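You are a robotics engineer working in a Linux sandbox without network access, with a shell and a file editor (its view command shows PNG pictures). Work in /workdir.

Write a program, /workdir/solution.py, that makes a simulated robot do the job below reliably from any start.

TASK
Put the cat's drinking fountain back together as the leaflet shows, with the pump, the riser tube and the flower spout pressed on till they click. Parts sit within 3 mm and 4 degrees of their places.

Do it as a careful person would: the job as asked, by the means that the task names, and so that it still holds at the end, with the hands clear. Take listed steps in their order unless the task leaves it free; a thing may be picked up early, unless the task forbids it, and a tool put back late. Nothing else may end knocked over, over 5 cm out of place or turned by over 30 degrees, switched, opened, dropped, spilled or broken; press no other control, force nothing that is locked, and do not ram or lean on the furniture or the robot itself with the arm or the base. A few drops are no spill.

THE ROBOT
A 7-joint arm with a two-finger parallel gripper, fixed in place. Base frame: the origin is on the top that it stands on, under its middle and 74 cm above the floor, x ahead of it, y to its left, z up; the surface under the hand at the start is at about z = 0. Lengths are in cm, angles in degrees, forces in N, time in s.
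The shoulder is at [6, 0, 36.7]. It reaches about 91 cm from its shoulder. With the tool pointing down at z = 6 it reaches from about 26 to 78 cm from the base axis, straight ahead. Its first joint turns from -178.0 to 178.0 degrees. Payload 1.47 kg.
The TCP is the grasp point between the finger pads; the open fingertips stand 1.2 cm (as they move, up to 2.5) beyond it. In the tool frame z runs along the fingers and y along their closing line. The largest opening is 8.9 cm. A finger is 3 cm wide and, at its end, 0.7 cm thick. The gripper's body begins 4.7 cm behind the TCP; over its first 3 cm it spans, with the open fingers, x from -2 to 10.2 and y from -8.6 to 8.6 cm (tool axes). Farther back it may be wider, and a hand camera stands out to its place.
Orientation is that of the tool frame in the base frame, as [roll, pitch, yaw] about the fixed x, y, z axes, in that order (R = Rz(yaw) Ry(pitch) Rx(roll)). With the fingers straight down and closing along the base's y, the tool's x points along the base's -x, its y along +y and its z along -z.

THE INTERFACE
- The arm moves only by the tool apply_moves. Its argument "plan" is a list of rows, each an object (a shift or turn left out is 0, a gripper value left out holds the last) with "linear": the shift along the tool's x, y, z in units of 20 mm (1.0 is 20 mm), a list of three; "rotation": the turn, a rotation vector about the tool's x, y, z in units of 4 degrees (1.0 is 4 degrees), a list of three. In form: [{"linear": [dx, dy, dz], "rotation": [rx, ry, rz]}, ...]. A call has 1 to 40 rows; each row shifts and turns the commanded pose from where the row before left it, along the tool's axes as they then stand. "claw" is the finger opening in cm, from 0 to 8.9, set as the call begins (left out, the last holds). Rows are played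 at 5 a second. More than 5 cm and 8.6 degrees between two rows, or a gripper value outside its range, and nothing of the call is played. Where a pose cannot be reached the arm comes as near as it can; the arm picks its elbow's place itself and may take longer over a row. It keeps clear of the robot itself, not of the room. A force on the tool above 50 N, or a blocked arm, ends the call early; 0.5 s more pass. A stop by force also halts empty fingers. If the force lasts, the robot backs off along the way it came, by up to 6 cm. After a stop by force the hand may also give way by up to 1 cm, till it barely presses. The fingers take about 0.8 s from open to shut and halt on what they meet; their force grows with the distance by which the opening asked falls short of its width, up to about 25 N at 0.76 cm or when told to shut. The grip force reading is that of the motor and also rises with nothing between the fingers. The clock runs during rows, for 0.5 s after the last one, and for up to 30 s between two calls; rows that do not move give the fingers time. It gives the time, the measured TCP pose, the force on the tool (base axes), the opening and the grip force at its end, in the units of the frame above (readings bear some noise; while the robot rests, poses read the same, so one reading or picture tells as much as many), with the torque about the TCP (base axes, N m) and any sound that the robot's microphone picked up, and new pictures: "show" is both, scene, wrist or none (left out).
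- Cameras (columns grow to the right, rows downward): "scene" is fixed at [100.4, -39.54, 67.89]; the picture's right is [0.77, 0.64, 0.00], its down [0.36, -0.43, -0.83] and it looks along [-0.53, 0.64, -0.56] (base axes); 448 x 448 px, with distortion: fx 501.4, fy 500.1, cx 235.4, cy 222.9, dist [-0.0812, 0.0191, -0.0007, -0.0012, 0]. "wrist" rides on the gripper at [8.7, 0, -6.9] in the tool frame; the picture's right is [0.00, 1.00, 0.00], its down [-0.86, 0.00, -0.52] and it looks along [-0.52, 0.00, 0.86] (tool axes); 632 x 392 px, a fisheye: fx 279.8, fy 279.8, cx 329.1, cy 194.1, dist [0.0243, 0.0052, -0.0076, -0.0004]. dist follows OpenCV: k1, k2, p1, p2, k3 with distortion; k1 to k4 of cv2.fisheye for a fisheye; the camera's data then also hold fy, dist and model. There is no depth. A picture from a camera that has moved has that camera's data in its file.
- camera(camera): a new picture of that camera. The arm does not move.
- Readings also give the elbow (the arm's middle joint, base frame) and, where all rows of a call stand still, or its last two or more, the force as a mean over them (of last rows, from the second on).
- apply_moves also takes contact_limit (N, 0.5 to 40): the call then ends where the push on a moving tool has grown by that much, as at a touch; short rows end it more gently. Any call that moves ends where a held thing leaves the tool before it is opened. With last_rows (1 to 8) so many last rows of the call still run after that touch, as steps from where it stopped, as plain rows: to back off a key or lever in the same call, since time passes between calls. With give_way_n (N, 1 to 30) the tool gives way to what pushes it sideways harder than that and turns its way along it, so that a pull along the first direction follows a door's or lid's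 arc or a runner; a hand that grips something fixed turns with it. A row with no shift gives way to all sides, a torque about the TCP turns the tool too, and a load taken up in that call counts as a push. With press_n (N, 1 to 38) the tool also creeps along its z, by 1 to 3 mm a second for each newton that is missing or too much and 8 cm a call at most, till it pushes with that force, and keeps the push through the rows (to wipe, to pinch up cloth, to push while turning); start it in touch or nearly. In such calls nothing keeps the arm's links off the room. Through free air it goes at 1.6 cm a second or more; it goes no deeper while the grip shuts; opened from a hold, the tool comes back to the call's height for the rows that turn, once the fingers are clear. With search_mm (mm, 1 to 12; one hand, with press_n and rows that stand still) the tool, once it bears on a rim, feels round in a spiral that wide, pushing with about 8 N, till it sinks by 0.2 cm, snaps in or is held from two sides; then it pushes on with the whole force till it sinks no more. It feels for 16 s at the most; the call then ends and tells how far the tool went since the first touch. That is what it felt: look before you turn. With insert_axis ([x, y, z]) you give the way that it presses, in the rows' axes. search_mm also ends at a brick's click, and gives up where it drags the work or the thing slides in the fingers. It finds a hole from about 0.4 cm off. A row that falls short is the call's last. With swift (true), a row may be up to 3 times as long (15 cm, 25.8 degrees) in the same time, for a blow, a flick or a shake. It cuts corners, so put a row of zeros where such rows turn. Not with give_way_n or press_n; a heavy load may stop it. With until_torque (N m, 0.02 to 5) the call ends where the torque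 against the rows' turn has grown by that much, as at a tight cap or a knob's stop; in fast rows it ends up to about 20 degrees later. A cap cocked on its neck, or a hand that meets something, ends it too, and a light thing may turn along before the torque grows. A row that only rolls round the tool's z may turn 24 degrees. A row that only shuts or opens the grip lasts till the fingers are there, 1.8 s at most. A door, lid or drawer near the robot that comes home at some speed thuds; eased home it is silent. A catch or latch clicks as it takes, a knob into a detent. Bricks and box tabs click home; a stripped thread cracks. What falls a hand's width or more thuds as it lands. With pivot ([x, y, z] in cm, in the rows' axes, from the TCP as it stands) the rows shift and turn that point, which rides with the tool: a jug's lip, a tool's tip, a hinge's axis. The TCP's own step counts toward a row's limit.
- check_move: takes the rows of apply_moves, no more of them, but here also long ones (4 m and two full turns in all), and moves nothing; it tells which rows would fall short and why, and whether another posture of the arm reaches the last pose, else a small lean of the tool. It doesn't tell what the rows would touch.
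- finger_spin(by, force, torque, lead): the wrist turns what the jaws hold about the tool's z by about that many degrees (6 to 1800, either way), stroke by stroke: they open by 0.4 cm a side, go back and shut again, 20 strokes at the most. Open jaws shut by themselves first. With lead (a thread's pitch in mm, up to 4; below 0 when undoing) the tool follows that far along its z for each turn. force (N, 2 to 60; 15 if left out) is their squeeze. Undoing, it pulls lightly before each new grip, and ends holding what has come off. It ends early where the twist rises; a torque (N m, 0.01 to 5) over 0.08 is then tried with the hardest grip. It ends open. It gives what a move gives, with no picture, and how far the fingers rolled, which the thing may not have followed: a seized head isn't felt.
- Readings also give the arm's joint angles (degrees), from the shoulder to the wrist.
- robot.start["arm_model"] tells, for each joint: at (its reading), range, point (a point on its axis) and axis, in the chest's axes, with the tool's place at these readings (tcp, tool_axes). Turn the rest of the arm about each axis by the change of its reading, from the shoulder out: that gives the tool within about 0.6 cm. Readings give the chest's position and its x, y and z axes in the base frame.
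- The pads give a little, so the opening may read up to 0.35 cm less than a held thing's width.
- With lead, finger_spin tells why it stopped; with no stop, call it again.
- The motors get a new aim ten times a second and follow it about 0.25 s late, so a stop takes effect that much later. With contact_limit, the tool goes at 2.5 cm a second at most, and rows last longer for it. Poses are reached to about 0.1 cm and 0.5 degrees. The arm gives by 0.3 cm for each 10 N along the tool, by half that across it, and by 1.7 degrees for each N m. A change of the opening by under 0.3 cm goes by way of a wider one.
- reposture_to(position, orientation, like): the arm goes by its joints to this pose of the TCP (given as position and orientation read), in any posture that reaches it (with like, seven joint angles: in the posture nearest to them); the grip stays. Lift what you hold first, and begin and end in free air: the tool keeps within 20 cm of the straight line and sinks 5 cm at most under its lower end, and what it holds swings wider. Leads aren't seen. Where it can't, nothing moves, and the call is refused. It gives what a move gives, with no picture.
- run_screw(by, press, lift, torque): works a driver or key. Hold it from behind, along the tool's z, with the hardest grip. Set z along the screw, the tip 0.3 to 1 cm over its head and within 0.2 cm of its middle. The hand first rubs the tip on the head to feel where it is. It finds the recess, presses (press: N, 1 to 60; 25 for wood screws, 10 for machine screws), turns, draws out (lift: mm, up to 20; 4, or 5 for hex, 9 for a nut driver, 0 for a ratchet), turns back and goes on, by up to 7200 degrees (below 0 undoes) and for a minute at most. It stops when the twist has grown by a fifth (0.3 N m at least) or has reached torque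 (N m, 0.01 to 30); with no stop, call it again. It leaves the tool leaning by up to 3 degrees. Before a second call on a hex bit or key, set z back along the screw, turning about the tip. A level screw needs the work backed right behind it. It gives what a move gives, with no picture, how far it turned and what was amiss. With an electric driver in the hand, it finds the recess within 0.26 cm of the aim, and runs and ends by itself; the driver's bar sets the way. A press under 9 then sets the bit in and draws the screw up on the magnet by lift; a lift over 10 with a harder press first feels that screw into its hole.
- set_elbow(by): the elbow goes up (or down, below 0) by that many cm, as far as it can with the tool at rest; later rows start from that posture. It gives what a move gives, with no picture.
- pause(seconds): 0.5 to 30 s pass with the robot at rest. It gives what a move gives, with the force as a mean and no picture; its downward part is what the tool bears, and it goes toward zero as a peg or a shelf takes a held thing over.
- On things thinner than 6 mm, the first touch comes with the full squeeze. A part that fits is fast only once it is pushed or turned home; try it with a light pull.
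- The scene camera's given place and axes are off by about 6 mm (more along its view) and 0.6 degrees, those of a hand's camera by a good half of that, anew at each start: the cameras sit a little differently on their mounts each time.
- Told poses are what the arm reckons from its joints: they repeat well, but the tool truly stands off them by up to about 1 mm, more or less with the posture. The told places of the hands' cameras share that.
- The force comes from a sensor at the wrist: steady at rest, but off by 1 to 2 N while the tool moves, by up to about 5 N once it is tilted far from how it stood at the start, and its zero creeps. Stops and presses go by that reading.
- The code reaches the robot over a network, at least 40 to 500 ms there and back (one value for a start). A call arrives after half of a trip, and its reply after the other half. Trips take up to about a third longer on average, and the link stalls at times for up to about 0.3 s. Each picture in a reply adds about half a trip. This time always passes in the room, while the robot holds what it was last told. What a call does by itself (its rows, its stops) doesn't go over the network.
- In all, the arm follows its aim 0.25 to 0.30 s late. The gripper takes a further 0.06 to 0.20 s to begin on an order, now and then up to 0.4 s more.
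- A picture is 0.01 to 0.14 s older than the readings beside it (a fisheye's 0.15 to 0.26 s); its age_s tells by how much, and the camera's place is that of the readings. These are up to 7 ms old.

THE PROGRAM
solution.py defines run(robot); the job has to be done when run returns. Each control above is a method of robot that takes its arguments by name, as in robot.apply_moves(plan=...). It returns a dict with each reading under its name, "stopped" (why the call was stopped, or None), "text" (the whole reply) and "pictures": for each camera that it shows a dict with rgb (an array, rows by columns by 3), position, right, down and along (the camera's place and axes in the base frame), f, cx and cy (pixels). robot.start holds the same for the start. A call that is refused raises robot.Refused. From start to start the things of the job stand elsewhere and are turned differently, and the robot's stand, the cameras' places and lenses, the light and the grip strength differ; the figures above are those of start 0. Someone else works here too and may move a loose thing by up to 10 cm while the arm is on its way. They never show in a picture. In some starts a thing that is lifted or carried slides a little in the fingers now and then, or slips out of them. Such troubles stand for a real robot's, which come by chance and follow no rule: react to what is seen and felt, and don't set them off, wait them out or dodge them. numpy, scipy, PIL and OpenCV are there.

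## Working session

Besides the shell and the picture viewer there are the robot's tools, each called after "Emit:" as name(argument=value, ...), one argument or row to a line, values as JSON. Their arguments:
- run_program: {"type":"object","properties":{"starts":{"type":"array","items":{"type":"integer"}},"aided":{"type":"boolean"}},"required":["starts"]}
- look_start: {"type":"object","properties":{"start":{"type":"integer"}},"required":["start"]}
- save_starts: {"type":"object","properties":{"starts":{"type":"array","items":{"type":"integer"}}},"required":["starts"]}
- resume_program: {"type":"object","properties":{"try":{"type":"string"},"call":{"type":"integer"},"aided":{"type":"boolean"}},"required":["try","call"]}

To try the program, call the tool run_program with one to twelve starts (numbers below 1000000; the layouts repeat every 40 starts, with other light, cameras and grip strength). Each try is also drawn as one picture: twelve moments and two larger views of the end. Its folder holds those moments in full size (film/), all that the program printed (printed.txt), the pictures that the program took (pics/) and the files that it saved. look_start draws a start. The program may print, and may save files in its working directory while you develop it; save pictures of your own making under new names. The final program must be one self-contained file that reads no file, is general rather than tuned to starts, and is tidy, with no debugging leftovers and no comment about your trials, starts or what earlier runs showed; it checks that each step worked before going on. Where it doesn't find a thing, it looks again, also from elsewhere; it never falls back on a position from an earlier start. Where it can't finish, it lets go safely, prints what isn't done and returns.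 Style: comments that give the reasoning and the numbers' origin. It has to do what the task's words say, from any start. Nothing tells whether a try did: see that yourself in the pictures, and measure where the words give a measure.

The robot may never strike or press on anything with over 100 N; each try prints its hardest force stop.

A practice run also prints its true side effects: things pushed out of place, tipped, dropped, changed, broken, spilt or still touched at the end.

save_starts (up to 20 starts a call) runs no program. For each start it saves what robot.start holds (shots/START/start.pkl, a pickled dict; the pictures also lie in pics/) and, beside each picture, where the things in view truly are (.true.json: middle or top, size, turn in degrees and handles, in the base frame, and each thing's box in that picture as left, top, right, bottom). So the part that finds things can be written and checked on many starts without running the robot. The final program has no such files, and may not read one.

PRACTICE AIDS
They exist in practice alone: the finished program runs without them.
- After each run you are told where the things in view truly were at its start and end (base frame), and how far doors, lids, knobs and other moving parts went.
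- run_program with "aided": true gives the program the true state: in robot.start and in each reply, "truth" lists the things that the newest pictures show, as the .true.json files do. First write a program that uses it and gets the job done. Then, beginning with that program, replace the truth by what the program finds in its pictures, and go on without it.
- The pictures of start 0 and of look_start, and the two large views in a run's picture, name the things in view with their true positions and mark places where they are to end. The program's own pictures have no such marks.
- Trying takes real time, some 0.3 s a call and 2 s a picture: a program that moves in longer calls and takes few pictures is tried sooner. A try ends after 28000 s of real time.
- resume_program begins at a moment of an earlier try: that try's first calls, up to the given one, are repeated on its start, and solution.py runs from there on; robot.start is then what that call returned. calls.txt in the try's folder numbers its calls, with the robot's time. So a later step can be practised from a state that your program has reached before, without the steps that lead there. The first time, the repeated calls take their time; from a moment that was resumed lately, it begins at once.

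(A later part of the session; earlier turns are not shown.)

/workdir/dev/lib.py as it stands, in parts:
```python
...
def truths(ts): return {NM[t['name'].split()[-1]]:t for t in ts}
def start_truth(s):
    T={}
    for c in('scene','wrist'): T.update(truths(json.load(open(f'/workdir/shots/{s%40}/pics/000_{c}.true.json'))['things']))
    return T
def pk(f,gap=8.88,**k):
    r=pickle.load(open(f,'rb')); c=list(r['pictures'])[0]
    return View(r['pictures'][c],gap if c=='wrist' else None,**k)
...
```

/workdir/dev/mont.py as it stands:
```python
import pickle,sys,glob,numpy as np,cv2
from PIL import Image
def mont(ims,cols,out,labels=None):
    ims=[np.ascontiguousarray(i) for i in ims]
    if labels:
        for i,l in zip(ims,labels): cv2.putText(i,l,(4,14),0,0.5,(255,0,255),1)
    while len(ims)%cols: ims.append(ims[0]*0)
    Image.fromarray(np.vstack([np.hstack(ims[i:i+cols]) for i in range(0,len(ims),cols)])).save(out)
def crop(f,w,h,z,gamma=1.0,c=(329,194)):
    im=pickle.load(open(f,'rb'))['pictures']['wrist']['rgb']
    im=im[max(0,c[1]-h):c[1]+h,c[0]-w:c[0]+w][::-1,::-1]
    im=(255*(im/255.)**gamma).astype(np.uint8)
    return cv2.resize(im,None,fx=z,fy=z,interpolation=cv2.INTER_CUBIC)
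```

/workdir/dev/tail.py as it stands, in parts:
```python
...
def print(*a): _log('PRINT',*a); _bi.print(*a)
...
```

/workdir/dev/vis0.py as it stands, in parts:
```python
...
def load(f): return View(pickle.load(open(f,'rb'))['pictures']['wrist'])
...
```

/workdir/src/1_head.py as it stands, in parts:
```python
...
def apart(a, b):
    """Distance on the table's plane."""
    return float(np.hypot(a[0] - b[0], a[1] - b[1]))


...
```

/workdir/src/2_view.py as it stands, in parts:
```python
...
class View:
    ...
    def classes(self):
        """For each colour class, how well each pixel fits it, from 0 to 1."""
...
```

Emit:
run_program(
  starts=[0,1,3,8,9,13,15,22,30,33,37,38],
  aided=true,
)

```text
start 0: the program ran to its end; ended at 321 s after 193 calls; force stops 0; side effects: none; picture: runs/012_start0/film.png
truly, at the start (base frame, cm): fountain basin middle [38.8, 33.3, 3.6], turned -101.0 degrees; foam block middle [36.6, 19.1, 1.4], turned 85.0 degrees; filter carrier middle [10.0, 39.6, 1.0], turned 0.0 degrees; carbon filter middle [78.1, 28.2, 1.2], turned 9.0 degrees; steel drinking lid middle [60.4, 40.7, 1.4], turned 0.0 degrees; cordless pump middle [38.7, 50.0, 2.0], turned -158.0 degrees; riser tube middle [46.7, 13.8, 3.5], turned 8.0 degrees; flower spout middle [28.6, 16.4, 1.4], turned 37.0 degrees
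truly, at the end (base frame, cm): fountain basin middle [38.8, 33.3, 3.6], turned -101.0 degrees; steel drinking lid middle [38.8, 33.4, 8.1], turned 18.0 degrees; flower spout middle [38.8, 33.3, 11.2], turned 78.0 degrees; leaflet middle [36.0, 64.5, 13.3], turned -1.0 degrees
pump short 1.12 clicks 0
foam short 1.21 clicks 0
tube short 0.00 clicks 2
carrier short -0.01 clicks 0
filter short 0.03 clicks 0
lid short -0.00 clicks 0
flower short 0.03 clicks 1

start 1: the program ran to its end; ended at 61 s after 27 calls; force stops 0; side effects: none; picture: runs/012_start1/film.png
truly, at the start (base frame, cm): fountain basin middle [33.9, -41.7, 3.6], turned -27.0 degrees; foam block middle [29.5, -24.0, 1.4], turned -33.0 degrees; filter carrier middle [64.1, -33.8, 1.0], turned -149.0 degrees; carbon filter middle [-8.5, -29.5, 1.2], turned -177.0 degrees; steel drinking lid middle [10.6, -39.4, 1.4], turned -172.0 degrees; cordless pump middle [28.5, -17.9, 2.0], turned 112.0 degrees; riser tube middle [35.8, -18.6, 3.5], turned -156.0 degrees; flower spout middle [45.5, -20.1, 1.4], turned 48.0 degrees
truly, at the end (base frame, cm): fountain basin middle [33.9, -41.7, 3.6], turned -27.0 degrees; foam block middle [29.5, -24.0, 1.4], turned -33.0 degrees; filter carrier middle [64.1, -33.8, 1.0], turned -149.0 degrees; carbon filter middle [-8.5, -29.5, 1.2], turned -177.0 degrees; steel drinking lid middle [10.6, -39.4, 1.4], turned -172.0 degrees; cordless pump middle [28.5, -17.9, 2.0], turned 112.0 degrees; riser tube middle [35.8, -18.6, 3.5], turned -156.0 degrees; flower spout middle [45.5, -20.1, 1.4], turned 48.0 degrees; leaflet middle [35.4, -65.2, 13.3], turned -178.0 degrees
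Not done: the pump was not found

start 3: the program ran to its end; ended at 379 s after 194 calls; force stops 0; side effects: porch fern was pushed out of place; picture: runs/012_start3/film.png
truly, at the start (base frame, cm): fountain basin middle [41.7, 12.2, 3.6], turned 53.0 degrees; foam block middle [19.4, -8.5, 1.4], turned 47.0 degrees; filter carrier middle [73.3, 17.8, 1.0], turned -158.0 degrees; carbon filter middle [21.7, -33.2, 1.2], turned -156.0 degrees; steel drinking lid middle [38.1, -18.2, 1.4], turned -135.0 degrees; cordless pump middle [50.5, -4.4, 2.0], turned -144.0 degrees; riser tube middle [52.4, 23.0, 3.5], turned 49.0 degrees; flower spout middle [61.0, 3.6, 1.4], turned -46.0 degrees; leaflet middle [65.9, -22.8, 13.3], turned -129.0 degrees
truly, at the end (base frame, cm): fountain basin middle [41.8, 12.2, 3.6], turned 53.0 degrees; steel drinking lid middle [41.7, 12.2, 8.1], turned -80.0 degrees; flower spout middle [41.8, 12.3, 11.3], turned -32.0 degrees; leaflet middle [65.9, -22.8, 13.3], turned -129.0 degrees
pump short 0.51 clicks 0
foam short 0.72 clicks 0
tube short 0.03 clicks 2
the hand met something on its way to the carrier
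the hand met something on its way to the carrier
carrier short 6.46 clicks 0
filter short 1.42 clicks 0
lid short 1.80 clicks 0
flower short 0.53 clicks 0

start 8: the program ran to its end; ended at 302 s after 177 calls; force stops 0; side effects: none; picture: runs/012_start8/film.png
truly, at the start (base frame, cm): fountain basin middle [50.4, -10.8, 3.6], turned -11.0 degrees; foam block middle [46.7, -26.2, 1.4], turned -151.0 degrees; filter carrier middle [71.6, -12.6, 1.0], turned -180.0 degrees; carbon filter middle [23.3, 0.0, 1.2], turned -155.0 degrees; steel drinking lid middle [29.5, -20.5, 1.4], turned 180.0 degrees; cordless pump middle [76.0, 9.4, 2.0], turned -117.0 degrees; riser tube middle [52.5, -24.7, 3.5], turned -166.0 degrees; flower spout middle [64.2, 10.4, 1.4], turned 102.0 degrees
truly, at the end (base frame, cm): fountain basin middle [50.4, -10.8, 3.6], turned -11.0 degrees; steel drinking lid middle [50.4, -10.7, 8.1], turned -175.0 degrees; riser tube middle [50.4, -10.8, 7.1], turned 90.0 degrees; flower spout middle [48.2, -17.3, 8.9], turned -145.0 degrees; leaflet middle [54.5, -42.0, 13.3], turned 179.0 degrees
pump short 0.03 clicks 1
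foam short -0.02 clicks 0
tube short 0.01 clicks 1
carrier short 0.24 clicks 0
filter short 0.01 clicks 0
lid short 1.62 clicks 0
flower short 0.84 clicks 0

start 9: the program ran to its end; ended at 318 s after 208 calls; force stops 0; side effects: none; picture: runs/012_start9/film.png
truly, at the start (base frame, cm): fountain basin middle [49.6, -24.2, 3.6], turned 178.0 degrees; foam block middle [65.5, -11.8, 1.4], turned -40.0 degrees; filter carrier middle [80.2, -27.5, 1.0], turned 153.0 degrees; carbon filter middle [21.0, -12.3, 1.2], turned -176.0 degrees; steel drinking lid middle [29.8, -31.2, 1.4], turned -178.0 degrees; cordless pump middle [62.7, -39.0, 2.0], turned 117.0 degrees; riser tube middle [44.4, -10.8, 3.5], turned 79.0 degrees; flower spout middle [64.6, -28.6, 1.4], turned 166.0 degrees
truly, at the end (base frame, cm): fountain basin middle [49.6, -24.1, 3.6], turned 178.0 degrees; steel drinking lid middle [49.6, -24.2, 8.1], turned -156.0 degrees; riser tube middle [49.6, -24.1, 7.1], turned 95.0 degrees; flower spout middle [52.0, -17.3, 8.8], turned -168.0 degrees; leaflet middle [55.4, -56.3, 13.3], turned 179.0 degrees
pump short 0.03 clicks 1
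foam short 0.53 clicks 0
tube short -0.01 clicks 1
carrier short 0.05 clicks 0
filter short -0.00 clicks 0
lid short 2.27 clicks 0
flower short 0.79 clicks 0

start 13: the program ran to its end; ended at 221 s after 128 calls; force stops 0; side effects: none; picture: runs/012_start13/film.png
truly, at the start (base frame, cm): fountain basin middle [44.6, 1.9, 3.6], turned 136.0 degrees; foam block middle [31.5, -4.0, 1.4], turned 25.0 degrees; filter carrier middle [26.5, 25.8, 1.0], turned -22.0 degrees; carbon filter middle [59.8, -35.6, 1.2], turned -69.0 degrees; steel drinking lid middle [66.8, -4.4, 1.4], turned -45.0 degrees; cordless pump middle [42.3, 19.3, 2.0], turned -105.0 degrees; riser tube middle [60.9, 10.7, 3.5], turned 38.0 degrees; flower spout middle [24.8, 4.9, 1.4], turned -164.0 degrees; leaflet middle [64.2, 26.5, 13.3], turned -46.0 degrees
truly, at the end (base frame, cm): fountain basin middle [44.6, 1.8, 3.6], turned 136.0 degrees; foam block middle [31.5, -4.0, 1.4], turned 25.0 degrees; filter carrier middle [26.5, 25.8, 1.0], turned -22.0 degrees; carbon filter middle [59.8, -35.6, 1.2], turned -69.0 degrees; steel drinking lid middle [66.8, -4.4, 1.4], turned -45.0 degrees; cordless pump middle [44.6, 1.8, 2.6], turned -44.0 degrees; riser tube middle [60.9, 10.7, 3.5], turned 38.0 degrees; flower spout middle [24.8, 4.9, 1.4], turned -164.0 degrees; leaflet middle [64.2, 26.5, 13.3], turned -46.0 degrees
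pump short -0.00 clicks 1
the foam is no longer where it was
the foam is no longer where it was
the foam is no longer where it was
the foam is no longer where it was
the foam is no longer where it was
Not done: the foam could not be put in

start 15: the program ran to its end; ended at 250 s after 135 calls; force stops 0; side effects: none; picture: runs/012_start15/film.png
truly, at the start (base frame, cm): fountain basin middle [54.2, -10.0, 3.6], turned 92.0 degrees; foam block middle [40.4, -12.6, 1.4], turned 10.0 degrees; filter carrier middle [83.2, -23.9, 1.0], turned 172.0 degrees; carbon filter middle [22.5, -7.1, 1.2], turned 145.0 degrees; steel drinking lid middle [31.1, -27.3, 1.4], turned -180.0 degrees; cordless pump middle [62.7, -25.7, 2.0], turned 37.0 degrees; riser tube middle [54.4, -22.2, 3.5], turned -32.0 degrees; flower spout middle [46.3, -25.5, 1.4], turned 72.0 degrees
truly, at the end (base frame, cm): fountain basin middle [54.2, -10.0, 3.6], turned 92.0 degrees; foam block middle [40.4, -12.6, 1.4], turned 10.0 degrees; filter carrier middle [83.2, -23.9, 1.0], turned 172.0 degrees; carbon filter middle [22.5, -7.1, 1.2], turned 145.0 degrees; steel drinking lid middle [31.1, -27.3, 1.4], turned -180.0 degrees; cordless pump middle [54.2, -9.9, 2.7], turned -88.0 degrees; riser tube middle [54.4, -22.2, 3.5], turned -32.0 degrees; flower spout middle [46.3, -25.5, 1.4], turned 72.0 degrees; leaflet middle [52.1, -50.0, 13.3], turned 177.0 degrees
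pump short 0.60 clicks 0
the foam is no longer where it was
the foam is no longer where it was
the foam is no longer where it was
the foam is no longer where it was
the foam is no longer where it was
Not done: the foam could not be put in

start 22: the program ran to its end; ended at 434 s after 232 calls; force stops 0; side effects: none; picture: runs/012_start22/film.png
truly, at the start (base frame, cm): fountain basin middle [33.9, 29.4, 3.6], turned -86.0 degrees; foam block middle [45.6, 44.5, 1.4], turned -135.0 degrees; filter carrier middle [44.9, 60.8, 1.0], turned -68.0 degrees; carbon filter middle [22.6, -2.4, 1.2], turned -75.0 degrees; steel drinking lid middle [40.5, 9.5, 1.4], turned -90.0 degrees; cordless pump middle [19.7, 40.9, 2.0], turned 142.0 degrees; riser tube middle [15.5, 48.8, 3.5], turned 179.0 degrees; flower spout middle [33.5, 42.8, 1.4], turned -98.0 degrees; leaflet middle [64.6, 27.5, 13.3], turned -90.0 degrees
truly, at the end (base frame, cm): fountain basin middle [33.8, 29.4, 3.6], turned -86.0 degrees; steel drinking lid middle [33.8, 29.3, 8.1], turned -85.0 degrees; riser tube middle [33.8, 29.4, 7.1], turned 150.0 degrees; flower spout middle [20.3, 50.9, 1.4], turned -152.0 degrees; leaflet middle [64.6, 27.5, 13.3], turned -90.0 degrees
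the pump was moved
pump short 0.02 clicks 1
foam short -0.04 clicks 0
tube short 0.04 clicks 1
the hand met something on its way to the carrier
carrier short 3.48 clicks 0
the filter is no longer where it was
filter short 1.54 clicks 0
lid short 2.36 clicks 0
flower short 0.78 clicks 0

start 30: the program ran to its end; ended at 291 s after 175 calls; force stops 0; side effects: none; picture: runs/012_start30/film.png
truly, at the start (base frame, cm): fountain basin middle [51.1, 26.0, 3.6], turned -4.0 degrees; foam block middle [72.5, 17.6, 1.4], turned 129.0 degrees; filter carrier middle [24.7, 23.3, 1.0], turned 2.0 degrees; carbon filter middle [88.7, 9.0, 1.2], turned -24.0 degrees; steel drinking lid middle [70.5, 30.5, 1.4], turned 0.0 degrees; cordless pump middle [37.6, 20.0, 2.0], turned 36.0 degrees; riser tube middle [43.9, -1.3, 3.5], turned -142.0 degrees; flower spout middle [56.1, 9.6, 1.4], turned -165.0 degrees
truly, at the end (base frame, cm): fountain basin middle [51.1, 26.0, 3.6], turned -4.0 degrees; steel drinking lid middle [51.3, 26.0, 8.1], turned -4.0 degrees; flower spout middle [51.2, 25.9, 11.2], turned -94.0 degrees; leaflet middle [46.0, 55.6, 13.3], turned 1.0 degrees
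pump short 0.56 clicks 0
foam short -0.02 clicks 0
tube short 0.11 clicks 1
carrier short 0.02 clicks 0
filter short 1.43 clicks 0
lid short 0.23 clicks 0
flower short 0.06 clicks 1

start 33: the program ran to its end; ended at 304 s after 181 calls; force stops 0; side effects: none; picture: runs/012_start33/film.png
truly, at the start (base frame, cm): fountain basin middle [31.8, 23.5, 3.6], turned 36.0 degrees; foam block middle [53.2, 10.2, 1.4], turned -91.0 degrees; filter carrier middle [65.0, 40.1, 1.0], turned -161.0 degrees; carbon filter middle [14.5, -15.8, 1.2], turned -110.0 degrees; steel drinking lid middle [37.5, -5.0, 1.4], turned -144.0 degrees; cordless pump middle [51.6, 21.5, 2.0], turned 51.0 degrees; riser tube middle [54.1, 31.9, 3.5], turned 12.0 degrees; flower spout middle [45.0, 10.1, 1.4], turned 140.0 degrees; leaflet middle [67.1, -9.3, 13.3], turned -133.0 degrees
truly, at the end (base frame, cm): fountain basin middle [31.7, 23.5, 3.6], turned 36.0 degrees; steel drinking lid middle [31.7, 23.4, 8.1], turned -100.0 degrees; flower spout middle [31.7, 23.5, 11.3], turned 174.0 degrees
pump short 0.04 clicks 1
foam short 0.48 clicks 0
tube short 0.04 clicks 1
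carrier short -0.01 clicks 0
filter short -0.00 clicks 0
lid short 1.75 clicks 0
flower short 0.80 clicks 0

start 37: the program ran to its end; ended at 321 s after 204 calls; force stops 0; side effects: none; picture: runs/012_start37/film.png
truly, at the start (base frame, cm): fountain basin middle [37.4, 21.1, 3.6], turned 152.0 degrees; foam block middle [56.7, 16.6, 1.4], turned 169.0 degrees; filter carrier middle [10.5, 39.6, 1.0], turned 25.0 degrees; carbon filter middle [78.9, 40.6, 1.2], turned -11.0 degrees; steel drinking lid middle [60.5, 40.5, 1.4], turned 0.0 degrees; cordless pump middle [44.2, 45.1, 2.0], turned -44.0 degrees; riser tube middle [27.2, 41.6, 3.5], turned 176.0 degrees; flower spout middle [14.4, 23.3, 1.4], turned 127.0 degrees
truly, at the end (base frame, cm): fountain basin middle [37.4, 21.1, 3.6], turned 152.0 degrees; steel drinking lid middle [37.4, 21.1, 8.1], turned 2.0 degrees; flower spout middle [37.4, 21.1, 11.2], turned 107.0 degrees; leaflet middle [34.5, 65.1, 13.3], turned -2.0 degrees
pump short 0.03 clicks 1
foam short 0.64 clicks 0
tube short 0.02 clicks 1
the hand met something on its way to the carrier
carrier short -0.03 clicks 0
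filter short 0.00 clicks 0
lid short -0.02 clicks 0
flower short 0.02 clicks 1

start 38: the program ran to its end; ended at 92 s after 67 calls; force stops 0; side effects: none; picture: runs/012_start38/film.png
truly, at the start (base frame, cm): fountain basin middle [55.0, 19.5, 3.6], turned -6.0 degrees; foam block middle [41.5, 49.8, 1.4], turned 137.0 degrees; filter carrier middle [21.0, 38.3, 1.0], turned -5.0 degrees; carbon filter middle [84.9, 16.4, 1.2], turned 23.0 degrees; steel drinking lid middle [63.7, 41.3, 1.4], turned 5.0 degrees; cordless pump middle [30.3, 19.6, 2.0], turned 25.0 degrees; riser tube middle [39.7, 27.6, 3.5], turned 19.0 degrees; flower spout middle [41.8, 34.6, 1.4], turned 165.0 degrees
truly, at the end (base frame, cm): fountain basin middle [55.0, 19.5, 3.6], turned -6.0 degrees; foam block middle [45.2, 43.8, 1.4], turned 168.0 degrees; filter carrier middle [21.0, 38.3, 1.0], turned -5.0 degrees; carbon filter middle [84.9, 16.4, 1.2], turned 23.0 degrees; steel drinking lid middle [63.7, 41.3, 1.4], turned 5.0 degrees; cordless pump middle [55.1, 19.5, 2.7], turned -6.0 degrees; riser tube middle [39.7, 27.6, 3.5], turned 19.0 degrees; flower spout middle [41.8, 34.6, 1.4], turned 165.0 degrees; leaflet middle [44.0, 64.9, 13.3], turned 0.0 degrees; fern middle [6.0, 56.0, 17.0], turned 130.0 degrees
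pump short 0.49 clicks 0
the foam was moved
the hand met something on its way to the foam
Not done: the hand finds no way to the foam
```

```bash
cd /workdir && cat > lg <<'EOF'
#!/bin/bash
# lg RUN START from-regex [lines] [occurrence]
f=$(ls -d /workdir/runs/$1_start$2)/log.txt
n=$(grep -n -E "$3" $f | sed -n "${5:-1}p" | cut -d: -f1)
tail -n +${n:-1} $f | sed 's/stopped in row \([0-9]*\): the force on the tool changed.*/STOP\1/; s/contact_limit/cl/; s/ J \[[^]]*\]//; s/  */ /g; s/\[ /[/g; s/ \]/]/g' | awk '/ pic [0-9]+ wrist/{p=" p"$3; next} {print $0 p; p=""}' | head -${4:-30} | cut -c1-220
EOF
chmod +x lg; for s in 0 3 15 30 38; do echo "== $s"; ./lg 012 $s "> put_in" 11; done; grep -h END runs/012*/log.txt
```

```text
== 0
> put_in
 #48 apply 13 t 79.9 [38.8, 33.17, 12.93] F [-0.1, -0.1, -0.6] T [0.01, -0.02, 0.0] gap 3.39
 fit basin 1 sup 0.86 at [38.89 33.31 0.] moved [-0.04 0.01 0.] [0. 0. -0.15] err [0.09 0.01 -0.] yaw -0.6 tilt 0.0/0 p19
 fit pump 1 sup 0.44 at [38.84 33.17 9.15] moved [-0.02 -0.08 -0.01] [0.02 -0.01 0.07] err [0.04 -0.03 0.5] yaw -0.4 tilt 0.1/1
 #50 apply 17 {'cl': 5} t 84.2 [38.87, 33.25, 5.88] F [-0.2, 0.4, -0.4] T [-0.06, -0.04, 0.0] gap 3.39
 fit pump 1 sup 0.40 at [38.9 33.07 2.11] moved [-0.01 -0.18 0.01] [-0.06 -0.01 -0.13] err [0. -0.23 0.56] yaw -0.6 tilt 0.0/1 p20
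 #52 apply 17 {'cl': 4} t 86.3 [38.89, 33.38, 5.49] F [-0.9, -0.4, 0.2] T [-0.02, -0.06, 0.0] gap 3.39 STOP6
PRINT pump short 1.12 clicks 0
> release
 #53 apply 1 {'claw': 4.3} t 87.4 [38.84, 33.47, 5.48] F [-0.1, 0.0, 0.0] T [0.0, -0.03, 0.01] gap 4.31
 #54 apply 10 t 90.0 [38.82, 33.5, 17.02] F [0.1, 0.0, 0.0] T [0.0, 0.01, 0.01] gap 4.31
== 3
> put_in
 #35 apply 13 t 71.4 [41.83, 12.3, 12.97] F [0.3, -0.2, -0.3] T [0.03, 0.05, 0.0] gap 3.4
 fit basin 1 sup 0.86 at [41.71 12.22 0.] moved [0.02 -0.02 0.] [0. 0. 0.01] err [0.01 0.02 0.] yaw 1.4 tilt 0.0/0 p14
 fit pump 1 sup 1.00 at [41.75 12.25 9.18] moved [0. -0.01 -0.03] [-0.08 0.05 0.06] err [-0.05 0.05 0.03] yaw 0.4 tilt 0.1/0
 #37 apply 17 {'cl': 5} t 76.4 [41.86, 12.36, 5.92] F [0.0, 0.0, -0.2] T [0.0, 0.0, 0.0] gap 3.4
 fit pump 1 sup 0.99 at [41.69 12.24 2.12] moved [-0.08 -0.06 -0.01] [-0.06 0.04 -0.17] err [-0.1 0.04 -0.03] yaw 0.3 tilt 0.1/0 p15
 #39 apply 17 {'cl': 4} t 80.0 [41.88, 12.34, 4.91] F [-0.2, -0.3, 0.2] T [0.0, -0.01, 0.0] gap 3.4 STOP10
PRINT pump short 0.51 clicks 0
> release
 #40 apply 1 {'claw': 4.3} t 81.9 [41.96, 12.35, 4.9] F [0.0, 0.2, 0.0] T [-0.03, 0.0, 0.0] gap 4.32
 #41 apply 11 t 85.0 [41.89, 12.26, 16.99] F [0.4, 0.2, -0.2] T [-0.03, 0.06, 0.0] gap 4.32
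== 15
> put_in
 #31 apply 22 t 62.3 [54.33, -9.89, 12.81] F [-0.1, 0.3, -0.9] T [-0.04, -0.02, -0.02] gap 3.4
 fit basin 1 sup 0.81 at [54.25 -9.93 0.] moved [-0.02 0.02 0.] [0. 0. -0.29] err [0.05 0.07 0.] yaw -0.8 tilt 0.0/0 p14
 fit pump 1 sup 1.00 at [54.32 -9.87 9.15] moved [-0.03 0.03 0.01] [0.17 -0. 0.06] err [0.01 0.02 0.1] yaw 0.3 tilt 0.3/0
 #33 apply 17 {'cl': 5} t 66.6 [54.36, -9.86, 5.75] F [0.1, 0.0, -1.1] T [0.0, 0.01, 0.0] gap 3.4
 fit pump 1 sup 0.79 at [54.32 -9.81 2.08] moved [-0.02 0.03 -0.] [0.19 0.01 -0.15] err [0.02 -0.03 0.03] yaw 0.1 tilt 0.5/0 p15
 #35 apply 16 {'cl': 4} t 69.2 [54.34, -9.92, 4.87] F [-1.1, 0.4, 0.2] T [0.0, -0.05, 0.02] gap 3.4 STOP8
PRINT pump short 0.60 clicks 0
> release
 #36 apply 1 {'claw': 4.3} t 70.9 [54.34, -9.92, 4.87] F [-0.4, 0.2, -0.1] T [-0.03, -0.06, 0.0] gap 4.33
 #37 apply 11 t 73.8 [54.33, -9.9, 17.05] F [-0.4, -0.4, -0.1] T [0.06, -0.06, 0.0] gap 4.33
== 30
> put_in
 #31 apply 11 t 52.8 [51.08, 25.9, 12.89] F [0.0, -0.1, -0.5] T [0.02, 0.0, 0.0] gap 3.39
 fit basin 1 sup 0.89 at [51.1 25.99 0.] moved [-0.03 -0. 0.] [0. 0. 0.12] err [-0. -0.01 -0.] yaw -0.7 tilt 0.0/0 p14
 fit pump 1 sup 0.97 at [51.15 25.92 9.17] moved [0.02 -0.04 0.] [-0.04 -0.15 -0.04] err [0.04 0.02 0.02] yaw -0.6 tilt 0.4/0
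 #33 apply 17 {'cl': 5} t 57.0 [51.13, 25.92, 5.83] F [0.3, -0.2, -0.5] T [0.04, 0.04, -0.01] gap 3.39
 fit pump 1 sup 0.93 at [51.08 26.01 2.09] moved [-0.09 0.06 -0.02] [-0.04 -0.13 -0.16] err [-0.12 0.01 -0.06] yaw -0.8 tilt 0.1/0 p15
 #35 apply 16 {'cl': 4} t 59.6 [51.18, 25.86, 4.9] F [-0.6, 0.3, 0.0] T [-0.01, 0.01, -0.02] gap 3.39 STOP9
PRINT pump short 0.56 clicks 0
> release
 #36 apply 1 {'claw': 4.3} t 60.8 [51.21, 25.85, 4.9] F [0.1, 0.1, 0.1] T [-0.01, 0.02, -0.01] gap 4.31
 #37 apply 11 t 63.6 [51.23, 25.85, 16.97] F [0.2, 0.0, 0.1] T [0.01, 0.02, -0.02] gap 4.31
== 38
> put_in
 #31 apply 15 t 55.0 [55.16, 19.63, 12.92] F [0.1, -0.1, -0.8] T [0.02, 0.02, 0.01] gap 3.39
 fit basin 1 sup 0.98 at [55. 19.5 0.] moved [-0. -0.02 0.] [0. 0. -0.1] err [-0. 0. 0.] yaw -0.1 tilt 0.0/0 p14
 fit pump 1 sup 1.00 at [55.09 19.62 9.15] moved [0.02 0. -0.01] [-0.01 -0.18 0.01] err [-0.01 0.02 -0.] yaw 1.0 tilt 0.1/0
 #33 apply 17 {'cl': 5} t 59.1 [55.13, 19.61, 5.85] F [0.1, 0.0, -0.6] T [-0.01, 0.0, 0.01] gap 3.39
 fit pump 1 sup 0.83 at [55.08 19.61 2.06] moved [0.02 0.02 -0.02] [-0.03 -0.05 -0.17] err [-0.03 0.02 0.01] yaw 0.8 tilt 0.2/0 p15
 #35 apply 16 {'cl': 4} t 61.7 [55.12, 19.58, 4.88] F [-0.4, -0.5, 0.2] T [0.01, 0.03, 0.01] gap 3.39 STOP9
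PRINT pump short 0.49 clicks 0
> release
 #36 apply 1 {'claw': 4.3} t 62.6 [55.12, 19.59, 4.88] F [0.2, -0.1, 0.0] T [0.01, 0.03, 0.0] gap 4.32
 #37 apply 11 t 65.4 [55.17, 19.54, 17.05] F [0.0, 0.0, -0.1] T [0.01, -0.01, 0.0] gap 4.32
END calls 193 pics 74 real 375
END calls 27 pics 12 real 72
END calls 128 pics 47 real 247
END calls 135 pics 47 real 231
END calls 232 pics 84 real 488
END calls 194 pics 71 real 446
END calls 175 pics 69 real 359
END calls 181 pics 69 real 368
END calls 204 pics 75 real 385
END calls 67 pics 20 real 124
END calls 177 pics 69 real 388
END calls 208 pics 79 real 380
```

```bash
cd /workdir && echo == 0; ./lg 012 0 "> take pump" 24;  echo == 1; ./lg 012 1 "> spot pump" 6; echo == 13; ./lg 012 13 "> take foam" 14; echo == 38;  ./lg 012 38 "> take foam" 40
```

```text
== 0
> take pump
> choose_grasp pump
 #20 check every row is in reach
 grasp spin -35 pitch 20 r 59.7
 #21 apply 1 {'claw': 5.4} t 39.5 [38.93, 33.31, 14.98] F [0.1, 0.0, 0.2] T [-0.01, 0.01, 0.0] gap 5.4
 #22 apply 18 t 43.8 [35.81, 48.72, 12.6] F [0.5, 0.1, -0.8] T [0.0, 0.03, 0.0] gap 5.4
 fit pump 1 sup 0.91 at [38.68 50.01 0.] moved [-0.18 0.03 0.] [0. 0. -1.95] err [-0.02 0.01 -0.05] yaw -2.1 tilt 0.0/0 p9
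 #24 apply 12 {'cl': 5} t 47.1 [37.09, 49.43, 7.96] F [0.1, 0.3, -0.6] T [-0.02, -0.02, 0.0] gap 5.4
 fit pump 1 sup 0.84 at [38.7 50.07 0.] moved [0.02 0.06 0.] [0. 0. 2.54] err [0. 0.07 -0.05] yaw 0.5 tilt 0.0/0 p10
 #26 apply 11 {'cl': 5} t 50.2 [38.45, 50.0, 4.13] F [0.2, 0.3, -0.8] T [-0.03, -0.01, -0.01] gap 5.4
 fit pump 1 sup 0.74 at [38.7 50.05 0.] moved [-0. -0.02 0.] [0. 0. -0.2] err [-0. 0.05 -0.05] yaw 0.3 tilt 0.0/0 p11
> spot pump
 locate pump sup 0.74 at [38.7 50.05 0.] from [38.47 49.93 0.] err [-0. 0.05 -0.05] yaw 0.3 tilt 0.0/0
 #28 apply 1 {'claw': 0.0} t 51.8 [38.45, 50.0, 4.14] F [0.2, 0.3, -0.6] T [-0.03, -0.02, -0.01] gap 3.39
 fit pump 1 sup 0.94 at [38.68 50.08 0.] moved [-0.01 0.04 0.] [0. 0. 0.46] err [0.08 -0.02 -0.05] yaw -0.3 tilt 0.0/0 p12
 #30 apply 5 t 53.6 [37.47, 49.52, 6.92] F [0.4, 0.4, -1.4] T [-0.04, 0.02, 0.0] gap 3.39
 fit pump 1 sup 0.97 at [37.77 49.65 2.8] moved [0.06 0.05 0.02] [0.26 -0.29 -0.24] err [0.06 0.04 0.05] yaw -0.5 tilt 0.4/0 p13
> set_aside
 #32 apply 9 t 56.4 [24.53, 45.01, 6.12] F [0.7, 0.3, -1.3] T [-0.03, 0.06, 0.01] gap 3.39
 #33 apply 19 {'cl': 3} t 60.0 [24.52, 45.02, 4.33] F [0.3, 0.5, -0.2] T [-0.03, 0.1, 0.01] gap 3.39 STOP15
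> release
 #34 apply 1 {'claw': 4.3} t 61.3 [24.53, 45.01, 4.33] F [0.4, 0.2, -0.8] T [-0.02, 0.03, 0.0] gap 4.31
 #35 apply 6 t 63.2 [23.1, 44.14, 9.01] F [0.5, 0.0, -0.5] T [0.02, 0.04, 0.02] gap 4.31
> take pump
== 1
> spot pump
 locate pump sup 0.40 at [-35.31 -44.67 0.] from [-35.69 -44.45 0.] err [-63.81 -26.77 -0.05] yaw -46.3 tilt 0.0/0
 locate pump sup 0.38 at [-36.16 -40. 0.] from [-35.49 -39.85 0.] err [-64.66 -22.1 -0.05] yaw 66.0 tilt 0.0/0
 locate pump sup 0.29 at [-35.78 -53.68 0.] from [-35.73 -51.65 0.] err [-64.28 -35.78 -0.05] yaw -24.0 tilt 0.0/0
 locate pump sup 0.48 at [-35.92 -58.01 0.] from [-35.72 -57.8 0.] err [-64.42 -40.11 -0.05] yaw -89.9 tilt 0.0/0
> spot flower
== 13
> take foam
> choose_grasp foam
 #42 check every row is in reach
 grasp spin 36 pitch 0 r 25.8
 #43 apply 1 {'claw': 5.4} t 68.3 [44.63, 1.79, 17.01] F [0.2, 0.2, 0.0] T [-0.02, 0.03, 0.0] gap 5.4
 #44 apply 14 t 71.7 [32.02, -3.83, 12.88] F [0.1, 0.2, 0.2] T [-0.03, 0.02, 0.0] gap 5.4
 fit foam 1 sup 1.00 at [31.46 -4.09 0.] moved [-0.03 0.01 0.] [0. 0. -1.88] err [-0.04 -0.09 0.] yaw 0.1 tilt 0.0/0 p17
 #46 apply 15 {'cl': 5} t 75.4 [31.99, -3.82, 6.78] F [0.1, 0.1, 0.3] T [-0.01, 0.01, 0.01] gap 5.4
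 fit foam 1 sup 0.90 at [31.44 -4.1 0.] moved [-0.01 -0.01 0.] [0. 0. -0.39] err [-0.06 -0.1 0.] yaw -0.3 tilt 0.0/0 p18
 #48 apply 8 {'cl': 5} t 77.7 [31.99, -3.84, 3.92] F [0.3, -0.1, 0.0] T [0.02, 0.04, 0.0] gap 5.4
 fit foam 1 sup 0.59 at [31.47 -4.04 0.] moved [0.03 0.06 0.] [0. 0. -0.35] err [-0.03 -0.04 0.] yaw -0.6 tilt 0.0/0 p19
> spot foam
 locate foam sup 0.27 at [30.35 -4.54 0.] from [30.82 -4.48 0.] err [-1.15 -0.54 0.] yaw -1.9 tilt 0.0/0
PRINT the foam is no longer where it was
== 38
> take foam
> choose_grasp foam
 #39 check every row is in reach
 grasp spin -99 pitch 0 r 61.0
 #40 apply 1 {'claw': 5.4} t 66.8 [55.17, 19.54, 17.03] F [0.2, 0.0, 0.0] T [0.01, 0.03, 0.0] gap 5.4
 #41 apply 18 t 71.0 [41.79, 49.41, 12.89] F [0.2, 0.0, -0.1] T [0.0, 0.04, 0.01] gap 5.4
 fit foam 1 sup 1.00 at [41.49 49.78 0.] moved [0.21 0. 0.] [0. 0. 2.03] err [-0.01 -0.02 0.] yaw 0.4 tilt 0.0/0 p17
 #43 apply 15 {'cl': 5} t 74.6 [41.94, 49.46, 6.78] F [0.1, -0.1, 0.0] T [0.01, 0.02, 0.01] gap 5.4
 fit foam 1 sup 0.01 at [41.57 49.87 0.] moved [0.08 0.09 0.] [0. 0. -1.86] err [-3.43 5.47 0.] yaw -33.4 tilt 0.0/0 p18
> spot foam
 locate foam sup 0.81 at [44.97 44.46 0.] from [44.86 44.53 0.] err [-0.03 0.06 0.] yaw 1.2 tilt 0.0/0
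PRINT the foam was moved
 #45 apply 1 {'claw': 5.4} t 75.6 [41.93, 49.46, 6.78] F [0.1, -0.1, 0.0] T [0.02, 0.01, 0.01] gap 5.4
 #46 apply 6 t 77.3 [41.93, 49.45, 12.73] F [0.1, -0.1, 0.0] T [0.02, 0.0, 0.01] gap 5.4
> take foam
> choose_grasp foam
 #47 check every row is in reach
 grasp spin -59 pitch 0 r 59.1
 #48 apply 1 {'claw': 5.4} t 78.2 [41.94, 49.45, 12.72] F [0.2, -0.1, -0.1] T [0.01, 0.03, 0.0] gap 5.4
 #49 apply 8 t 80.4 [44.29, 44.71, 12.91] F [0.1, -0.1, -0.1] T [0.01, 0.01, 0.02] gap 5.4
 fit foam 1 sup 0.79 at [44.92 44.38 0.] moved [-0.06 -0.08 0.] [0. 0. -1.24] err [-0.08 -0.02 -0.] yaw -0.1 tilt 0.0/0 p19
> spot foam
 locate foam sup 0.75 at [44.92 44.37 0.] from [44.76 44.44 0.] err [-0.08 -0.03 0.] yaw -0.1 tilt 0.0/0
 #51 apply 15 {'cl': 5} t 84.1 [44.29, 44.56, 6.73] F [0.3, 0.0, 0.0] T [-0.01, 0.03, 0.0] gap 5.4
 fit foam 1 sup 0.69 at [44.91 44.44 0.] moved [-0. 0.06 0.] [0. 0. 0.63] err [-0.09 0.04 0.] yaw 0.5 tilt 0.0/0 p20
> spot foam
 locate foam sup 0.69 at [44.91 44.44 0.] from [44.98 44.39 0.] err [-0.09 0.04 0.] yaw 0.5 tilt 0.0/0
 #53 apply 25 {'cl': 5} t 89.0 [45.41, 44.41, 4.2] F [0.1, 0.1, -0.4] T [-0.01, 0.01, 0.01] gap 5.4 out of reach, approached as far as the arm can: row 21 (row 21: joint 7 at its end (1 is at the shoulder); sho
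PRINT the hand met something on its way to the foam
 #54 apply 1 {'claw': 5.4} t 89.8 [45.4, 44.39, 4.2] F [0.2, 0.1, -0.1] T [-0.01, 0.02, 0.0] gap 5.4
 #55 apply 6 t 91.6 [45.39, 44.39, 10.21] F [0.1, 0.0, -0.3] T [0.0, 0.02, 0.01] gap 5.4
> take foam
> choose_grasp foam
 #56 check would fall short: row 2, 3, 4, 5, 6, 7, 8, 9, 10, 11, 12, 13, 14, 15, 16, 17, 18, 19, 20, 21, 22, 23, 24, 25 (row 2: joint 7 at its end (1 is at the shoulder); short by 0.0 cm and 7.0 degrees; another posture 
 #57 check would fall short: row 2, 3, 4, 5, 6, 7 (row 2: joint 7 at its end (1 is at the shoulder); short by 0.1 cm and 6.0 degrees; another posture of the arm reaches the last pose)
 #58 check would fall short: row 2, 3, 4, 5, 6, 7, 8, 9, 10, 11, 12, 13, 14, 15, 16, 17, 18, 19, 20, 21, 22, 23, 24, 25 (row 2: joint 7 at its end (1 is at the shoulder); short by 0.0 cm and 7.0 degrees; another posture 
 #59 check would fall short: row 2, 3, 4, 5, 6, 7, 8, 9, 10, 11, 12, 13, 14, 15, 16, 17, 18, 19, 20, 21, 22, 23, 24, 25 (row 2: joint 7 at its end (1 is at the shoulder); short by 0.1 cm and 7.0 degrees; another posture 
 #60 check would fall short: row 2, 3, 4, 5, 6, 7 (row 2: joint 7 at its end (1 is at the shoulder); short by 0.3 cm and 7.0 degrees; another posture of the arm reaches the last pose)
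 #61 check would fall short: row 2, 3, 4, 5, 6, 7 (row 2: joint 7 at its end (1 is at the shoulder); short by 0.5 cm and 7.0 degrees; another posture of the arm reaches the last pose)
 #62 check would fall short: row 2, 3, 4, 5, 6, 7, 8, 9, 10, 11, 12, 13, 14, 15, 16, 17, 18, 19, 20, 21, 22, 23, 24, 25 (row 2: joint 7 at its end (1 is at the shoulder); short by 0.1 cm and 7.0 degrees; another posture 
```

```bash
cd /workdir && echo == 3; ./lg 012 3 "> take carrier" 22 | cut -c1-170;  echo == 22; ./lg 012 22 "> take carrier" 12| cut -c1-170; echo == 37; ./lg 012 37 "> take carrier" 12| cut -c1-170; for s in 8 9 33; do echo == $s; ./lg 012 $s "> put_in" 8 6; done
```

```text
== 3
> take carrier
> choose_grasp carrier
 #100 check every row is in reach
 grasp spin 23 pitch 0 r 69.5
 #101 apply 1 {'claw': 5.0} t 203.1 [42.07, 12.36, 17.08] F [0.1, 0.2, -0.2] T [-0.03, 0.02, -0.01] gap 4.96
 #102 apply 17 t 207.4 [73.25, 18.58, 12.37] F [-5.8, 1.2, 3.0] T [-0.24, -0.54, -0.13] gap 4.96
 fit carrier 1 sup 0.96 at [73.19 17.85 0.] moved [0.18 -0.5 0.] [0. 0. -0.08] err [-0.11 0.05 0.] yaw 1.3 tilt 0.0/0 p38
 #104 apply 15 {'cl': 5} t 209.5 [73.25, 18.57, 12.38] F [-2.2, 0.9, 1.4] T [-0.14, -0.2, -0.05] gap 4.96 STOP2
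PRINT the hand met something on its way to the carrier
 #105 apply 1 {'claw': 4.96} t 210.7 [73.19, 18.43, 12.33] F [-4.2, 0.6, 2.4] T [-0.17, -0.41, -0.1] gap 4.96
 #106 apply 6 t 212.9 [73.22, 18.41, 18.35] F [0.4, -0.3, -0.1] T [0.04, 0.08, -0.01] gap 4.96
> take carrier
> choose_grasp carrier
 #107 check every row is in reach
 grasp spin 23 pitch 0 r 69.5
 #108 apply 1 {'claw': 5.0} t 214.6 [73.21, 18.41, 18.33] F [-0.3, 0.0, -0.1] T [-0.01, -0.02, -0.01] gap 4.96
 #109 apply 5 t 216.6 [73.35, 18.0, 12.33] F [-3.9, 0.1, 1.7] T [-0.09, -0.3, -0.19] gap 4.96
 fit carrier 1 sup 0.96 at [73.2 17.84 0.] moved [0.01 -0.01 0.] [0. 0. -0.01] err [-0.1 0.04 0.] yaw 1.3 tilt 0.0/0 p39
 #111 apply 15 {'cl': 5} t 218.7 [73.3, 17.95, 11.77] F [-0.3, -0.3, -0.4] T [0.04, -0.02, 0.0] gap 4.96 STOP3
PRINT the hand met something on its way to the carrier
 #112 apply 1 {'claw': 4.96} t 219.9 [73.36, 17.97, 11.97] F [0.2, -0.2, -0.2] T [0.02, 0.03, -0.01] gap 4.96
 #113 apply 6 t 222.1 [73.35, 17.95, 17.95] F [0.2, -0.1, 0.0] T [0.01, 0.05, 0.0] gap 4.96
== 22
> take carrier
> choose_grasp carrier
 #91 check every row is in reach
 grasp spin 55 pitch 10 r 71.9
 #92 apply 1 {'claw': 5.0} t 175.5 [33.64, 29.39, 16.97] F [0.3, -0.1, 0.3] T [0.01, 0.04, 0.0] gap 4.95
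 #93 apply 17 t 179.7 [45.52, 59.08, 12.45] F [-1.8, -4.2, 2.9] T [0.29, -0.21, -0.12] gap 4.95
 fit carrier 1 sup 1.00 at [44.78 60.71 0.] moved [-0.13 0.13 0.] [0. 0. 0.12] err [-0.12 -0.09 -0.] yaw 0.3 tilt 0.0/0 p35
 #95 apply 15 {'cl': 5} t 181.7 [45.37, 59.19, 11.71] F [0.1, -0.1, 0.2] T [-0.02, 0.02, 0.0] gap 4.95 STOP3
PRINT the hand met something on its way to the carrier
 #96 apply 1 {'claw': 4.95} t 182.7 [45.33, 59.15, 11.86] F [0.2, 0.4, 0.6] T [-0.06, 0.04, 0.01] gap 4.95
 #97 apply 6 t 184.8 [45.74, 58.22, 17.75] F [0.3, 0.7, 0.6] T [-0.12, 0.04, 0.01] gap 4.95
> take carrier
== 37
> take carrier
> choose_grasp carrier
 #84 check every row is in reach
 grasp spin 2 pitch 0 r 40.0
 #85 apply 1 {'claw': 5.0} t 131.9 [37.57, 21.23, 17.08] F [-0.1, -0.2, -0.5] T [0.04, -0.01, -0.01] gap 4.96
 #86 apply 18 t 136.1 [10.88, 39.87, 12.45] F [4.4, -2.3, 2.1] T [0.46, 0.3, -0.47] gap 4.96
 fit carrier 1 sup 0.99 at [10.43 39.51 0.] moved [-0.19 -0.2 0.] [0. 0. -0.07] err [-0.07 -0.09 -0.] yaw 0.0 tilt 0.0/0 p33
 #88 apply 15 {'cl': 5} t 138.3 [10.73, 39.66, 9.72] F [-0.2, -0.3, -0.3] T [0.06, -0.03, -0.01] gap 4.96 STOP8
PRINT the hand met something on its way to the carrier
 #89 apply 1 {'claw': 4.96} t 139.1 [10.63, 39.67, 9.76] F [-0.6, -0.3, -0.2] T [0.06, -0.09, 0.0] gap 4.96
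 #90 apply 6 t 140.9 [10.58, 39.67, 15.78] F [-0.3, -0.3, -0.5] T [0.05, -0.04, -0.01] gap 4.96
> take carrier
== 8
> put_in
 #150 apply 14 t 260.4 [45.12, -10.08, 16.75] F [-0.4, 0.0, -1.8] T [-0.01, -0.07, 0.0] gap 2.69
 fit basin 1 sup 0.13 at [50.33 -10.9 0.] moved [-0.03 -0.02 0.] [0. 0. -0.] err [-0.07 -0.1 -0.] yaw 0.8 tilt 0.0/0 p59
 fit lid 1 sup 0.89 at [45.24 -10.19 12.53] moved [0. 0.01 0.03] [-0.02 -0.02 -0.06] err [-0.06 -0.09 -0.02] yaw -0.4 tilt 0.1/0
 #152 apply 15 {'cl': 5} t 264.4 [50.06, -11.01, 15.45] F [-0.3, -0.1, -1.8] T [0.0, -0.04, 0.0] gap 2.69
 fit lid 1 sup 0.91 at [50.2 -11.09 11.2] moved [0.02 0.02 -0.02] [0.01 0. 0.07] err [0. -0.09 -0.05] yaw -0.5 tilt 0.1/0 p60
 #154 apply 37 {'cl': 4} t 269.8 [50.13, -10.95, 12.57] F [1.4, 1.9, -0.9] T [0.05, -0.09, 0.0] gap 2.69 STOP22
PRINT lid short 1.62 clicks 0
== 9
> put_in
 #181 apply 14 t 282.8 [45.16, -20.87, 16.82] F [-0.1, -0.3, -1.4] T [0.05, -0.01, 0.0] gap 2.81
 fit basin 1 sup 0.16 at [49.54 -24.11 0.] moved [0.02 -0.01 0.] [0. 0. 0.] err [-0.06 -0.01 -0.] yaw -0.5 tilt 0.0/0 p69
 fit lid 1 sup 0.11 at [45.36 -21.06 12.56] moved [-0. -0.05 -0.01] [0.13 0.25 -0.08] err [-0.13 0.04 0.41] yaw 2.6 tilt 0.4/0
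 #183 apply 15 {'cl': 5} t 286.5 [49.39, -23.52, 15.55] F [0.3, -0.5, -1.1] T [0.07, 0.04, 0.01] gap 2.81
 fit lid 1 sup 0.17 at [49.58 -23.69 11.29] moved [-0.01 0.02 -0.] [-0.06 -0.06 -0.2] err [-0.12 0.01 0.44] yaw 2.4 tilt 0.4/0 p70
 #185 apply 37 {'cl': 4} t 290.8 [49.33, -23.64, 13.23] F [-0.3, -2.8, 0.4] T [-0.05, 0.05, 0.0] gap 2.81 STOP18
PRINT lid short 2.27 clicks 0
== 33
> put_in
 #154 apply 18 t 265.0 [27.78, 20.66, 16.88] F [0.6, -0.2, -1.0] T [0.03, 0.08, 0.0] gap 2.72
 fit basin 1 sup 0.12 at [31.77 23.38 0.] moved [0.01 -0.11 0.] [0. 0. 0.] err [0.07 -0.12 0.] yaw -1.0 tilt 0.0/0 p59
 fit lid 1 sup 0.88 at [27.75 20.58 12.57] moved [-0.03 -0.03 -0.] [-0.05 0.06 0.01] err [-0.05 -0.01 -0.08] yaw -1.2 tilt 0.2/0
 #156 apply 15 {'cl': 5} t 268.9 [31.96, 23.51, 15.53] F [0.1, 0.0, -1.1] T [0.01, 0.02, 0.0] gap 2.72
 fit lid 1 sup 0.94 at [31.93 23.45 11.24] moved [-0. 0.01 0.02] [-0.06 0.05 0.03] err [-0.07 -0.05 -0.01] yaw -1.2 tilt 0.2/0 p60
 #158 apply 38 {'cl': 4} t 274.2 [31.95, 23.51, 12.74] F [0.0, -0.1, -0.9] T [0.01, 0.01, 0.0] gap 2.72 STOP22
PRINT lid short 1.75 clicks 0
```

View /workdir/runs/012_start3/film.png

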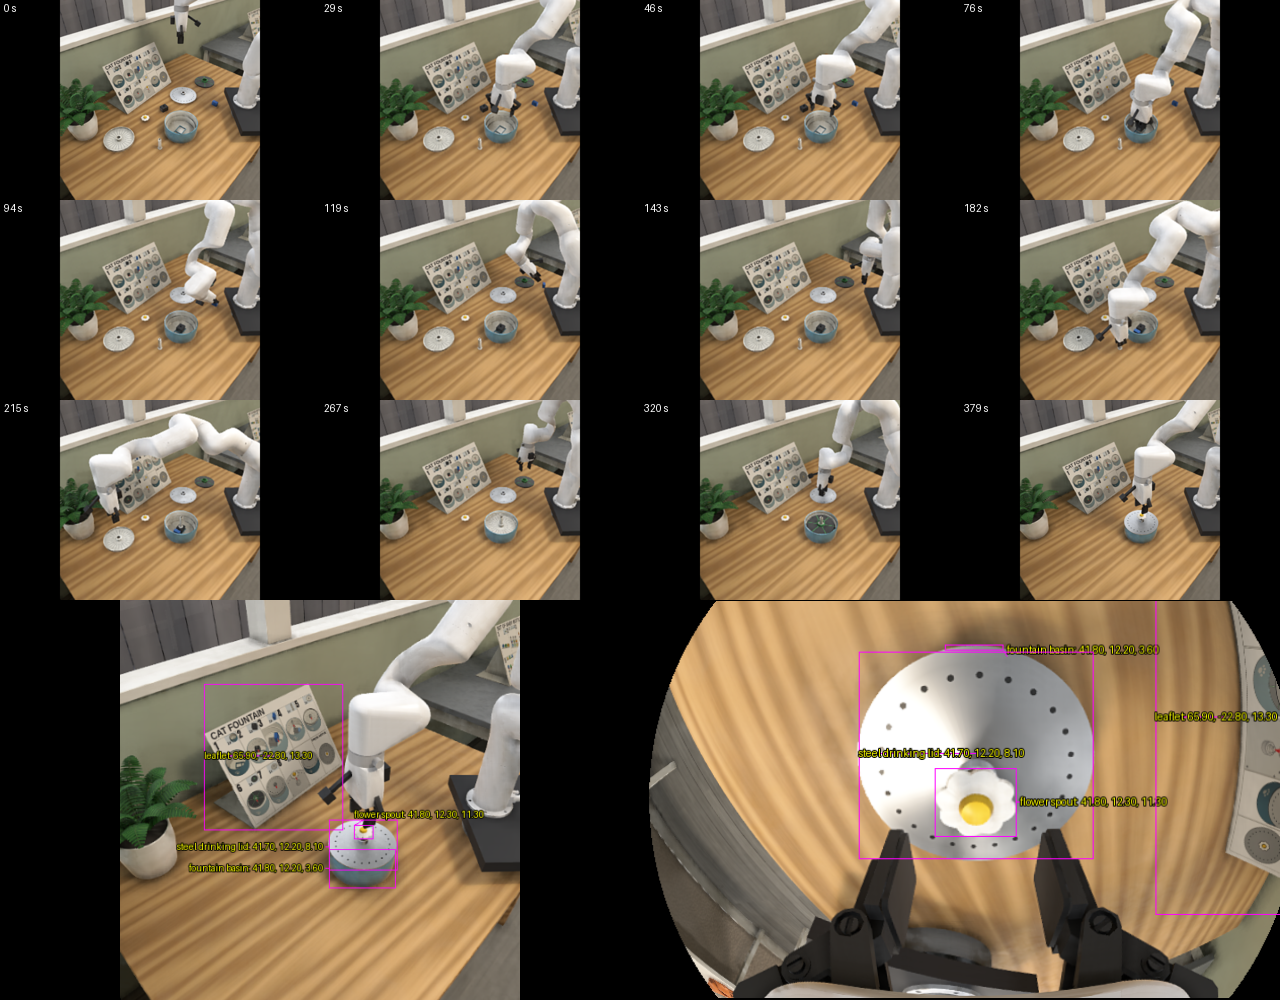

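```bash
cd /workdir/dev && python3 - <<'EOF'
from lib import *
ims=[]
for d in sorted(glob.glob('/workdir/runs/012_*')):
    s=int(d.split('start')[1]); F=start_truth(s).get('fern')
    for f in sorted(glob.glob(d+'/p*.pkl'))[:40]:
        F=F or truths(pickle.load(open(f,'rb'))['truth']).get('fern')
    T=start_truth(s)
    print(s,F and (F['centre'],F['size'],F['yaw']), F and {n:round(apart(F['centre'],T[n]['centre'])) for n in ('basin','carrier','filter','lid')})
    if s in(3,22,37,0,9,33):
        vs=[pk(f'{d}/p00{i}.pkl') for i in range(1,5)]
        v=max(vs,key=lambda v:(v.classes['green']*v.valid).sum()); ims.append(v.rgb)
mont(ims,3,'/workdir/view/a.png')
EOF
```

```text
0 ([-4.0, 56.0, 17.0], [33.6, 33.6, 34.0], 130.0) {'basin': 48, 'carrier': 22, 'filter': 87, 'lid': 66}
1 ([74.0, -56.0, 17.0], [33.6, 33.6, 34.0], -50.0) {'basin': 43, 'carrier': 24, 'filter': 87, 'lid': 66}
13 ([29.7, 49.5, 17.0], [33.6, 33.6, 34.0], 85.0) {'basin': 50, 'carrier': 24, 'filter': 90, 'lid': 65}
15 ([94.0, -41.0, 17.0], [33.6, 33.6, 34.0], -50.0) {'basin': 50, 'carrier': 20, 'filter': 79, 'lid': 64}
22 ([56.0, 74.0, 17.0], [33.6, 33.6, 34.0], 40.0) {'basin': 50, 'carrier': 17, 'filter': 83, 'lid': 66}
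3 ([91.9, 12.8, 17.0], [33.6, 33.6, 34.0], -5.0) {'basin': 50, 'carrier': 19, 'filter': 84, 'lid': 62}
30 ([6.0, 46.0, 17.0], [33.6, 33.6, 34.0], 130.0) {'basin': 49, 'carrier': 29, 'filter': 91, 'lid': 66}
33 ([91.9, 26.9, 17.0], [33.6, 33.6, 34.0], -5.0) {'basin': 60, 'carrier': 30, 'filter': 88, 'lid': 63}
37 ([-4.0, 56.0, 17.0], [33.6, 33.6, 34.0], 130.0) {'basin': 54, 'carrier': 22, 'filter': 84, 'lid': 66}
38 ([6.0, 56.0, 17.0], [33.6, 33.6, 34.0], 130.0) {'basin': 61, 'carrier': 23, 'filter': 88, 'lid': 60}
8 ([94.0, -36.0, 17.0], [33.6, 33.6, 34.0], -50.0) {'basin': 50, 'carrier': 32, 'filter': 79, 'lid': 66}
9 ([94.0, -46.0, 17.0], [33.6, 33.6, 34.0], -50.0) {'basin': 49, 'carrier': 23, 'filter': 80, 'lid': 66}
```

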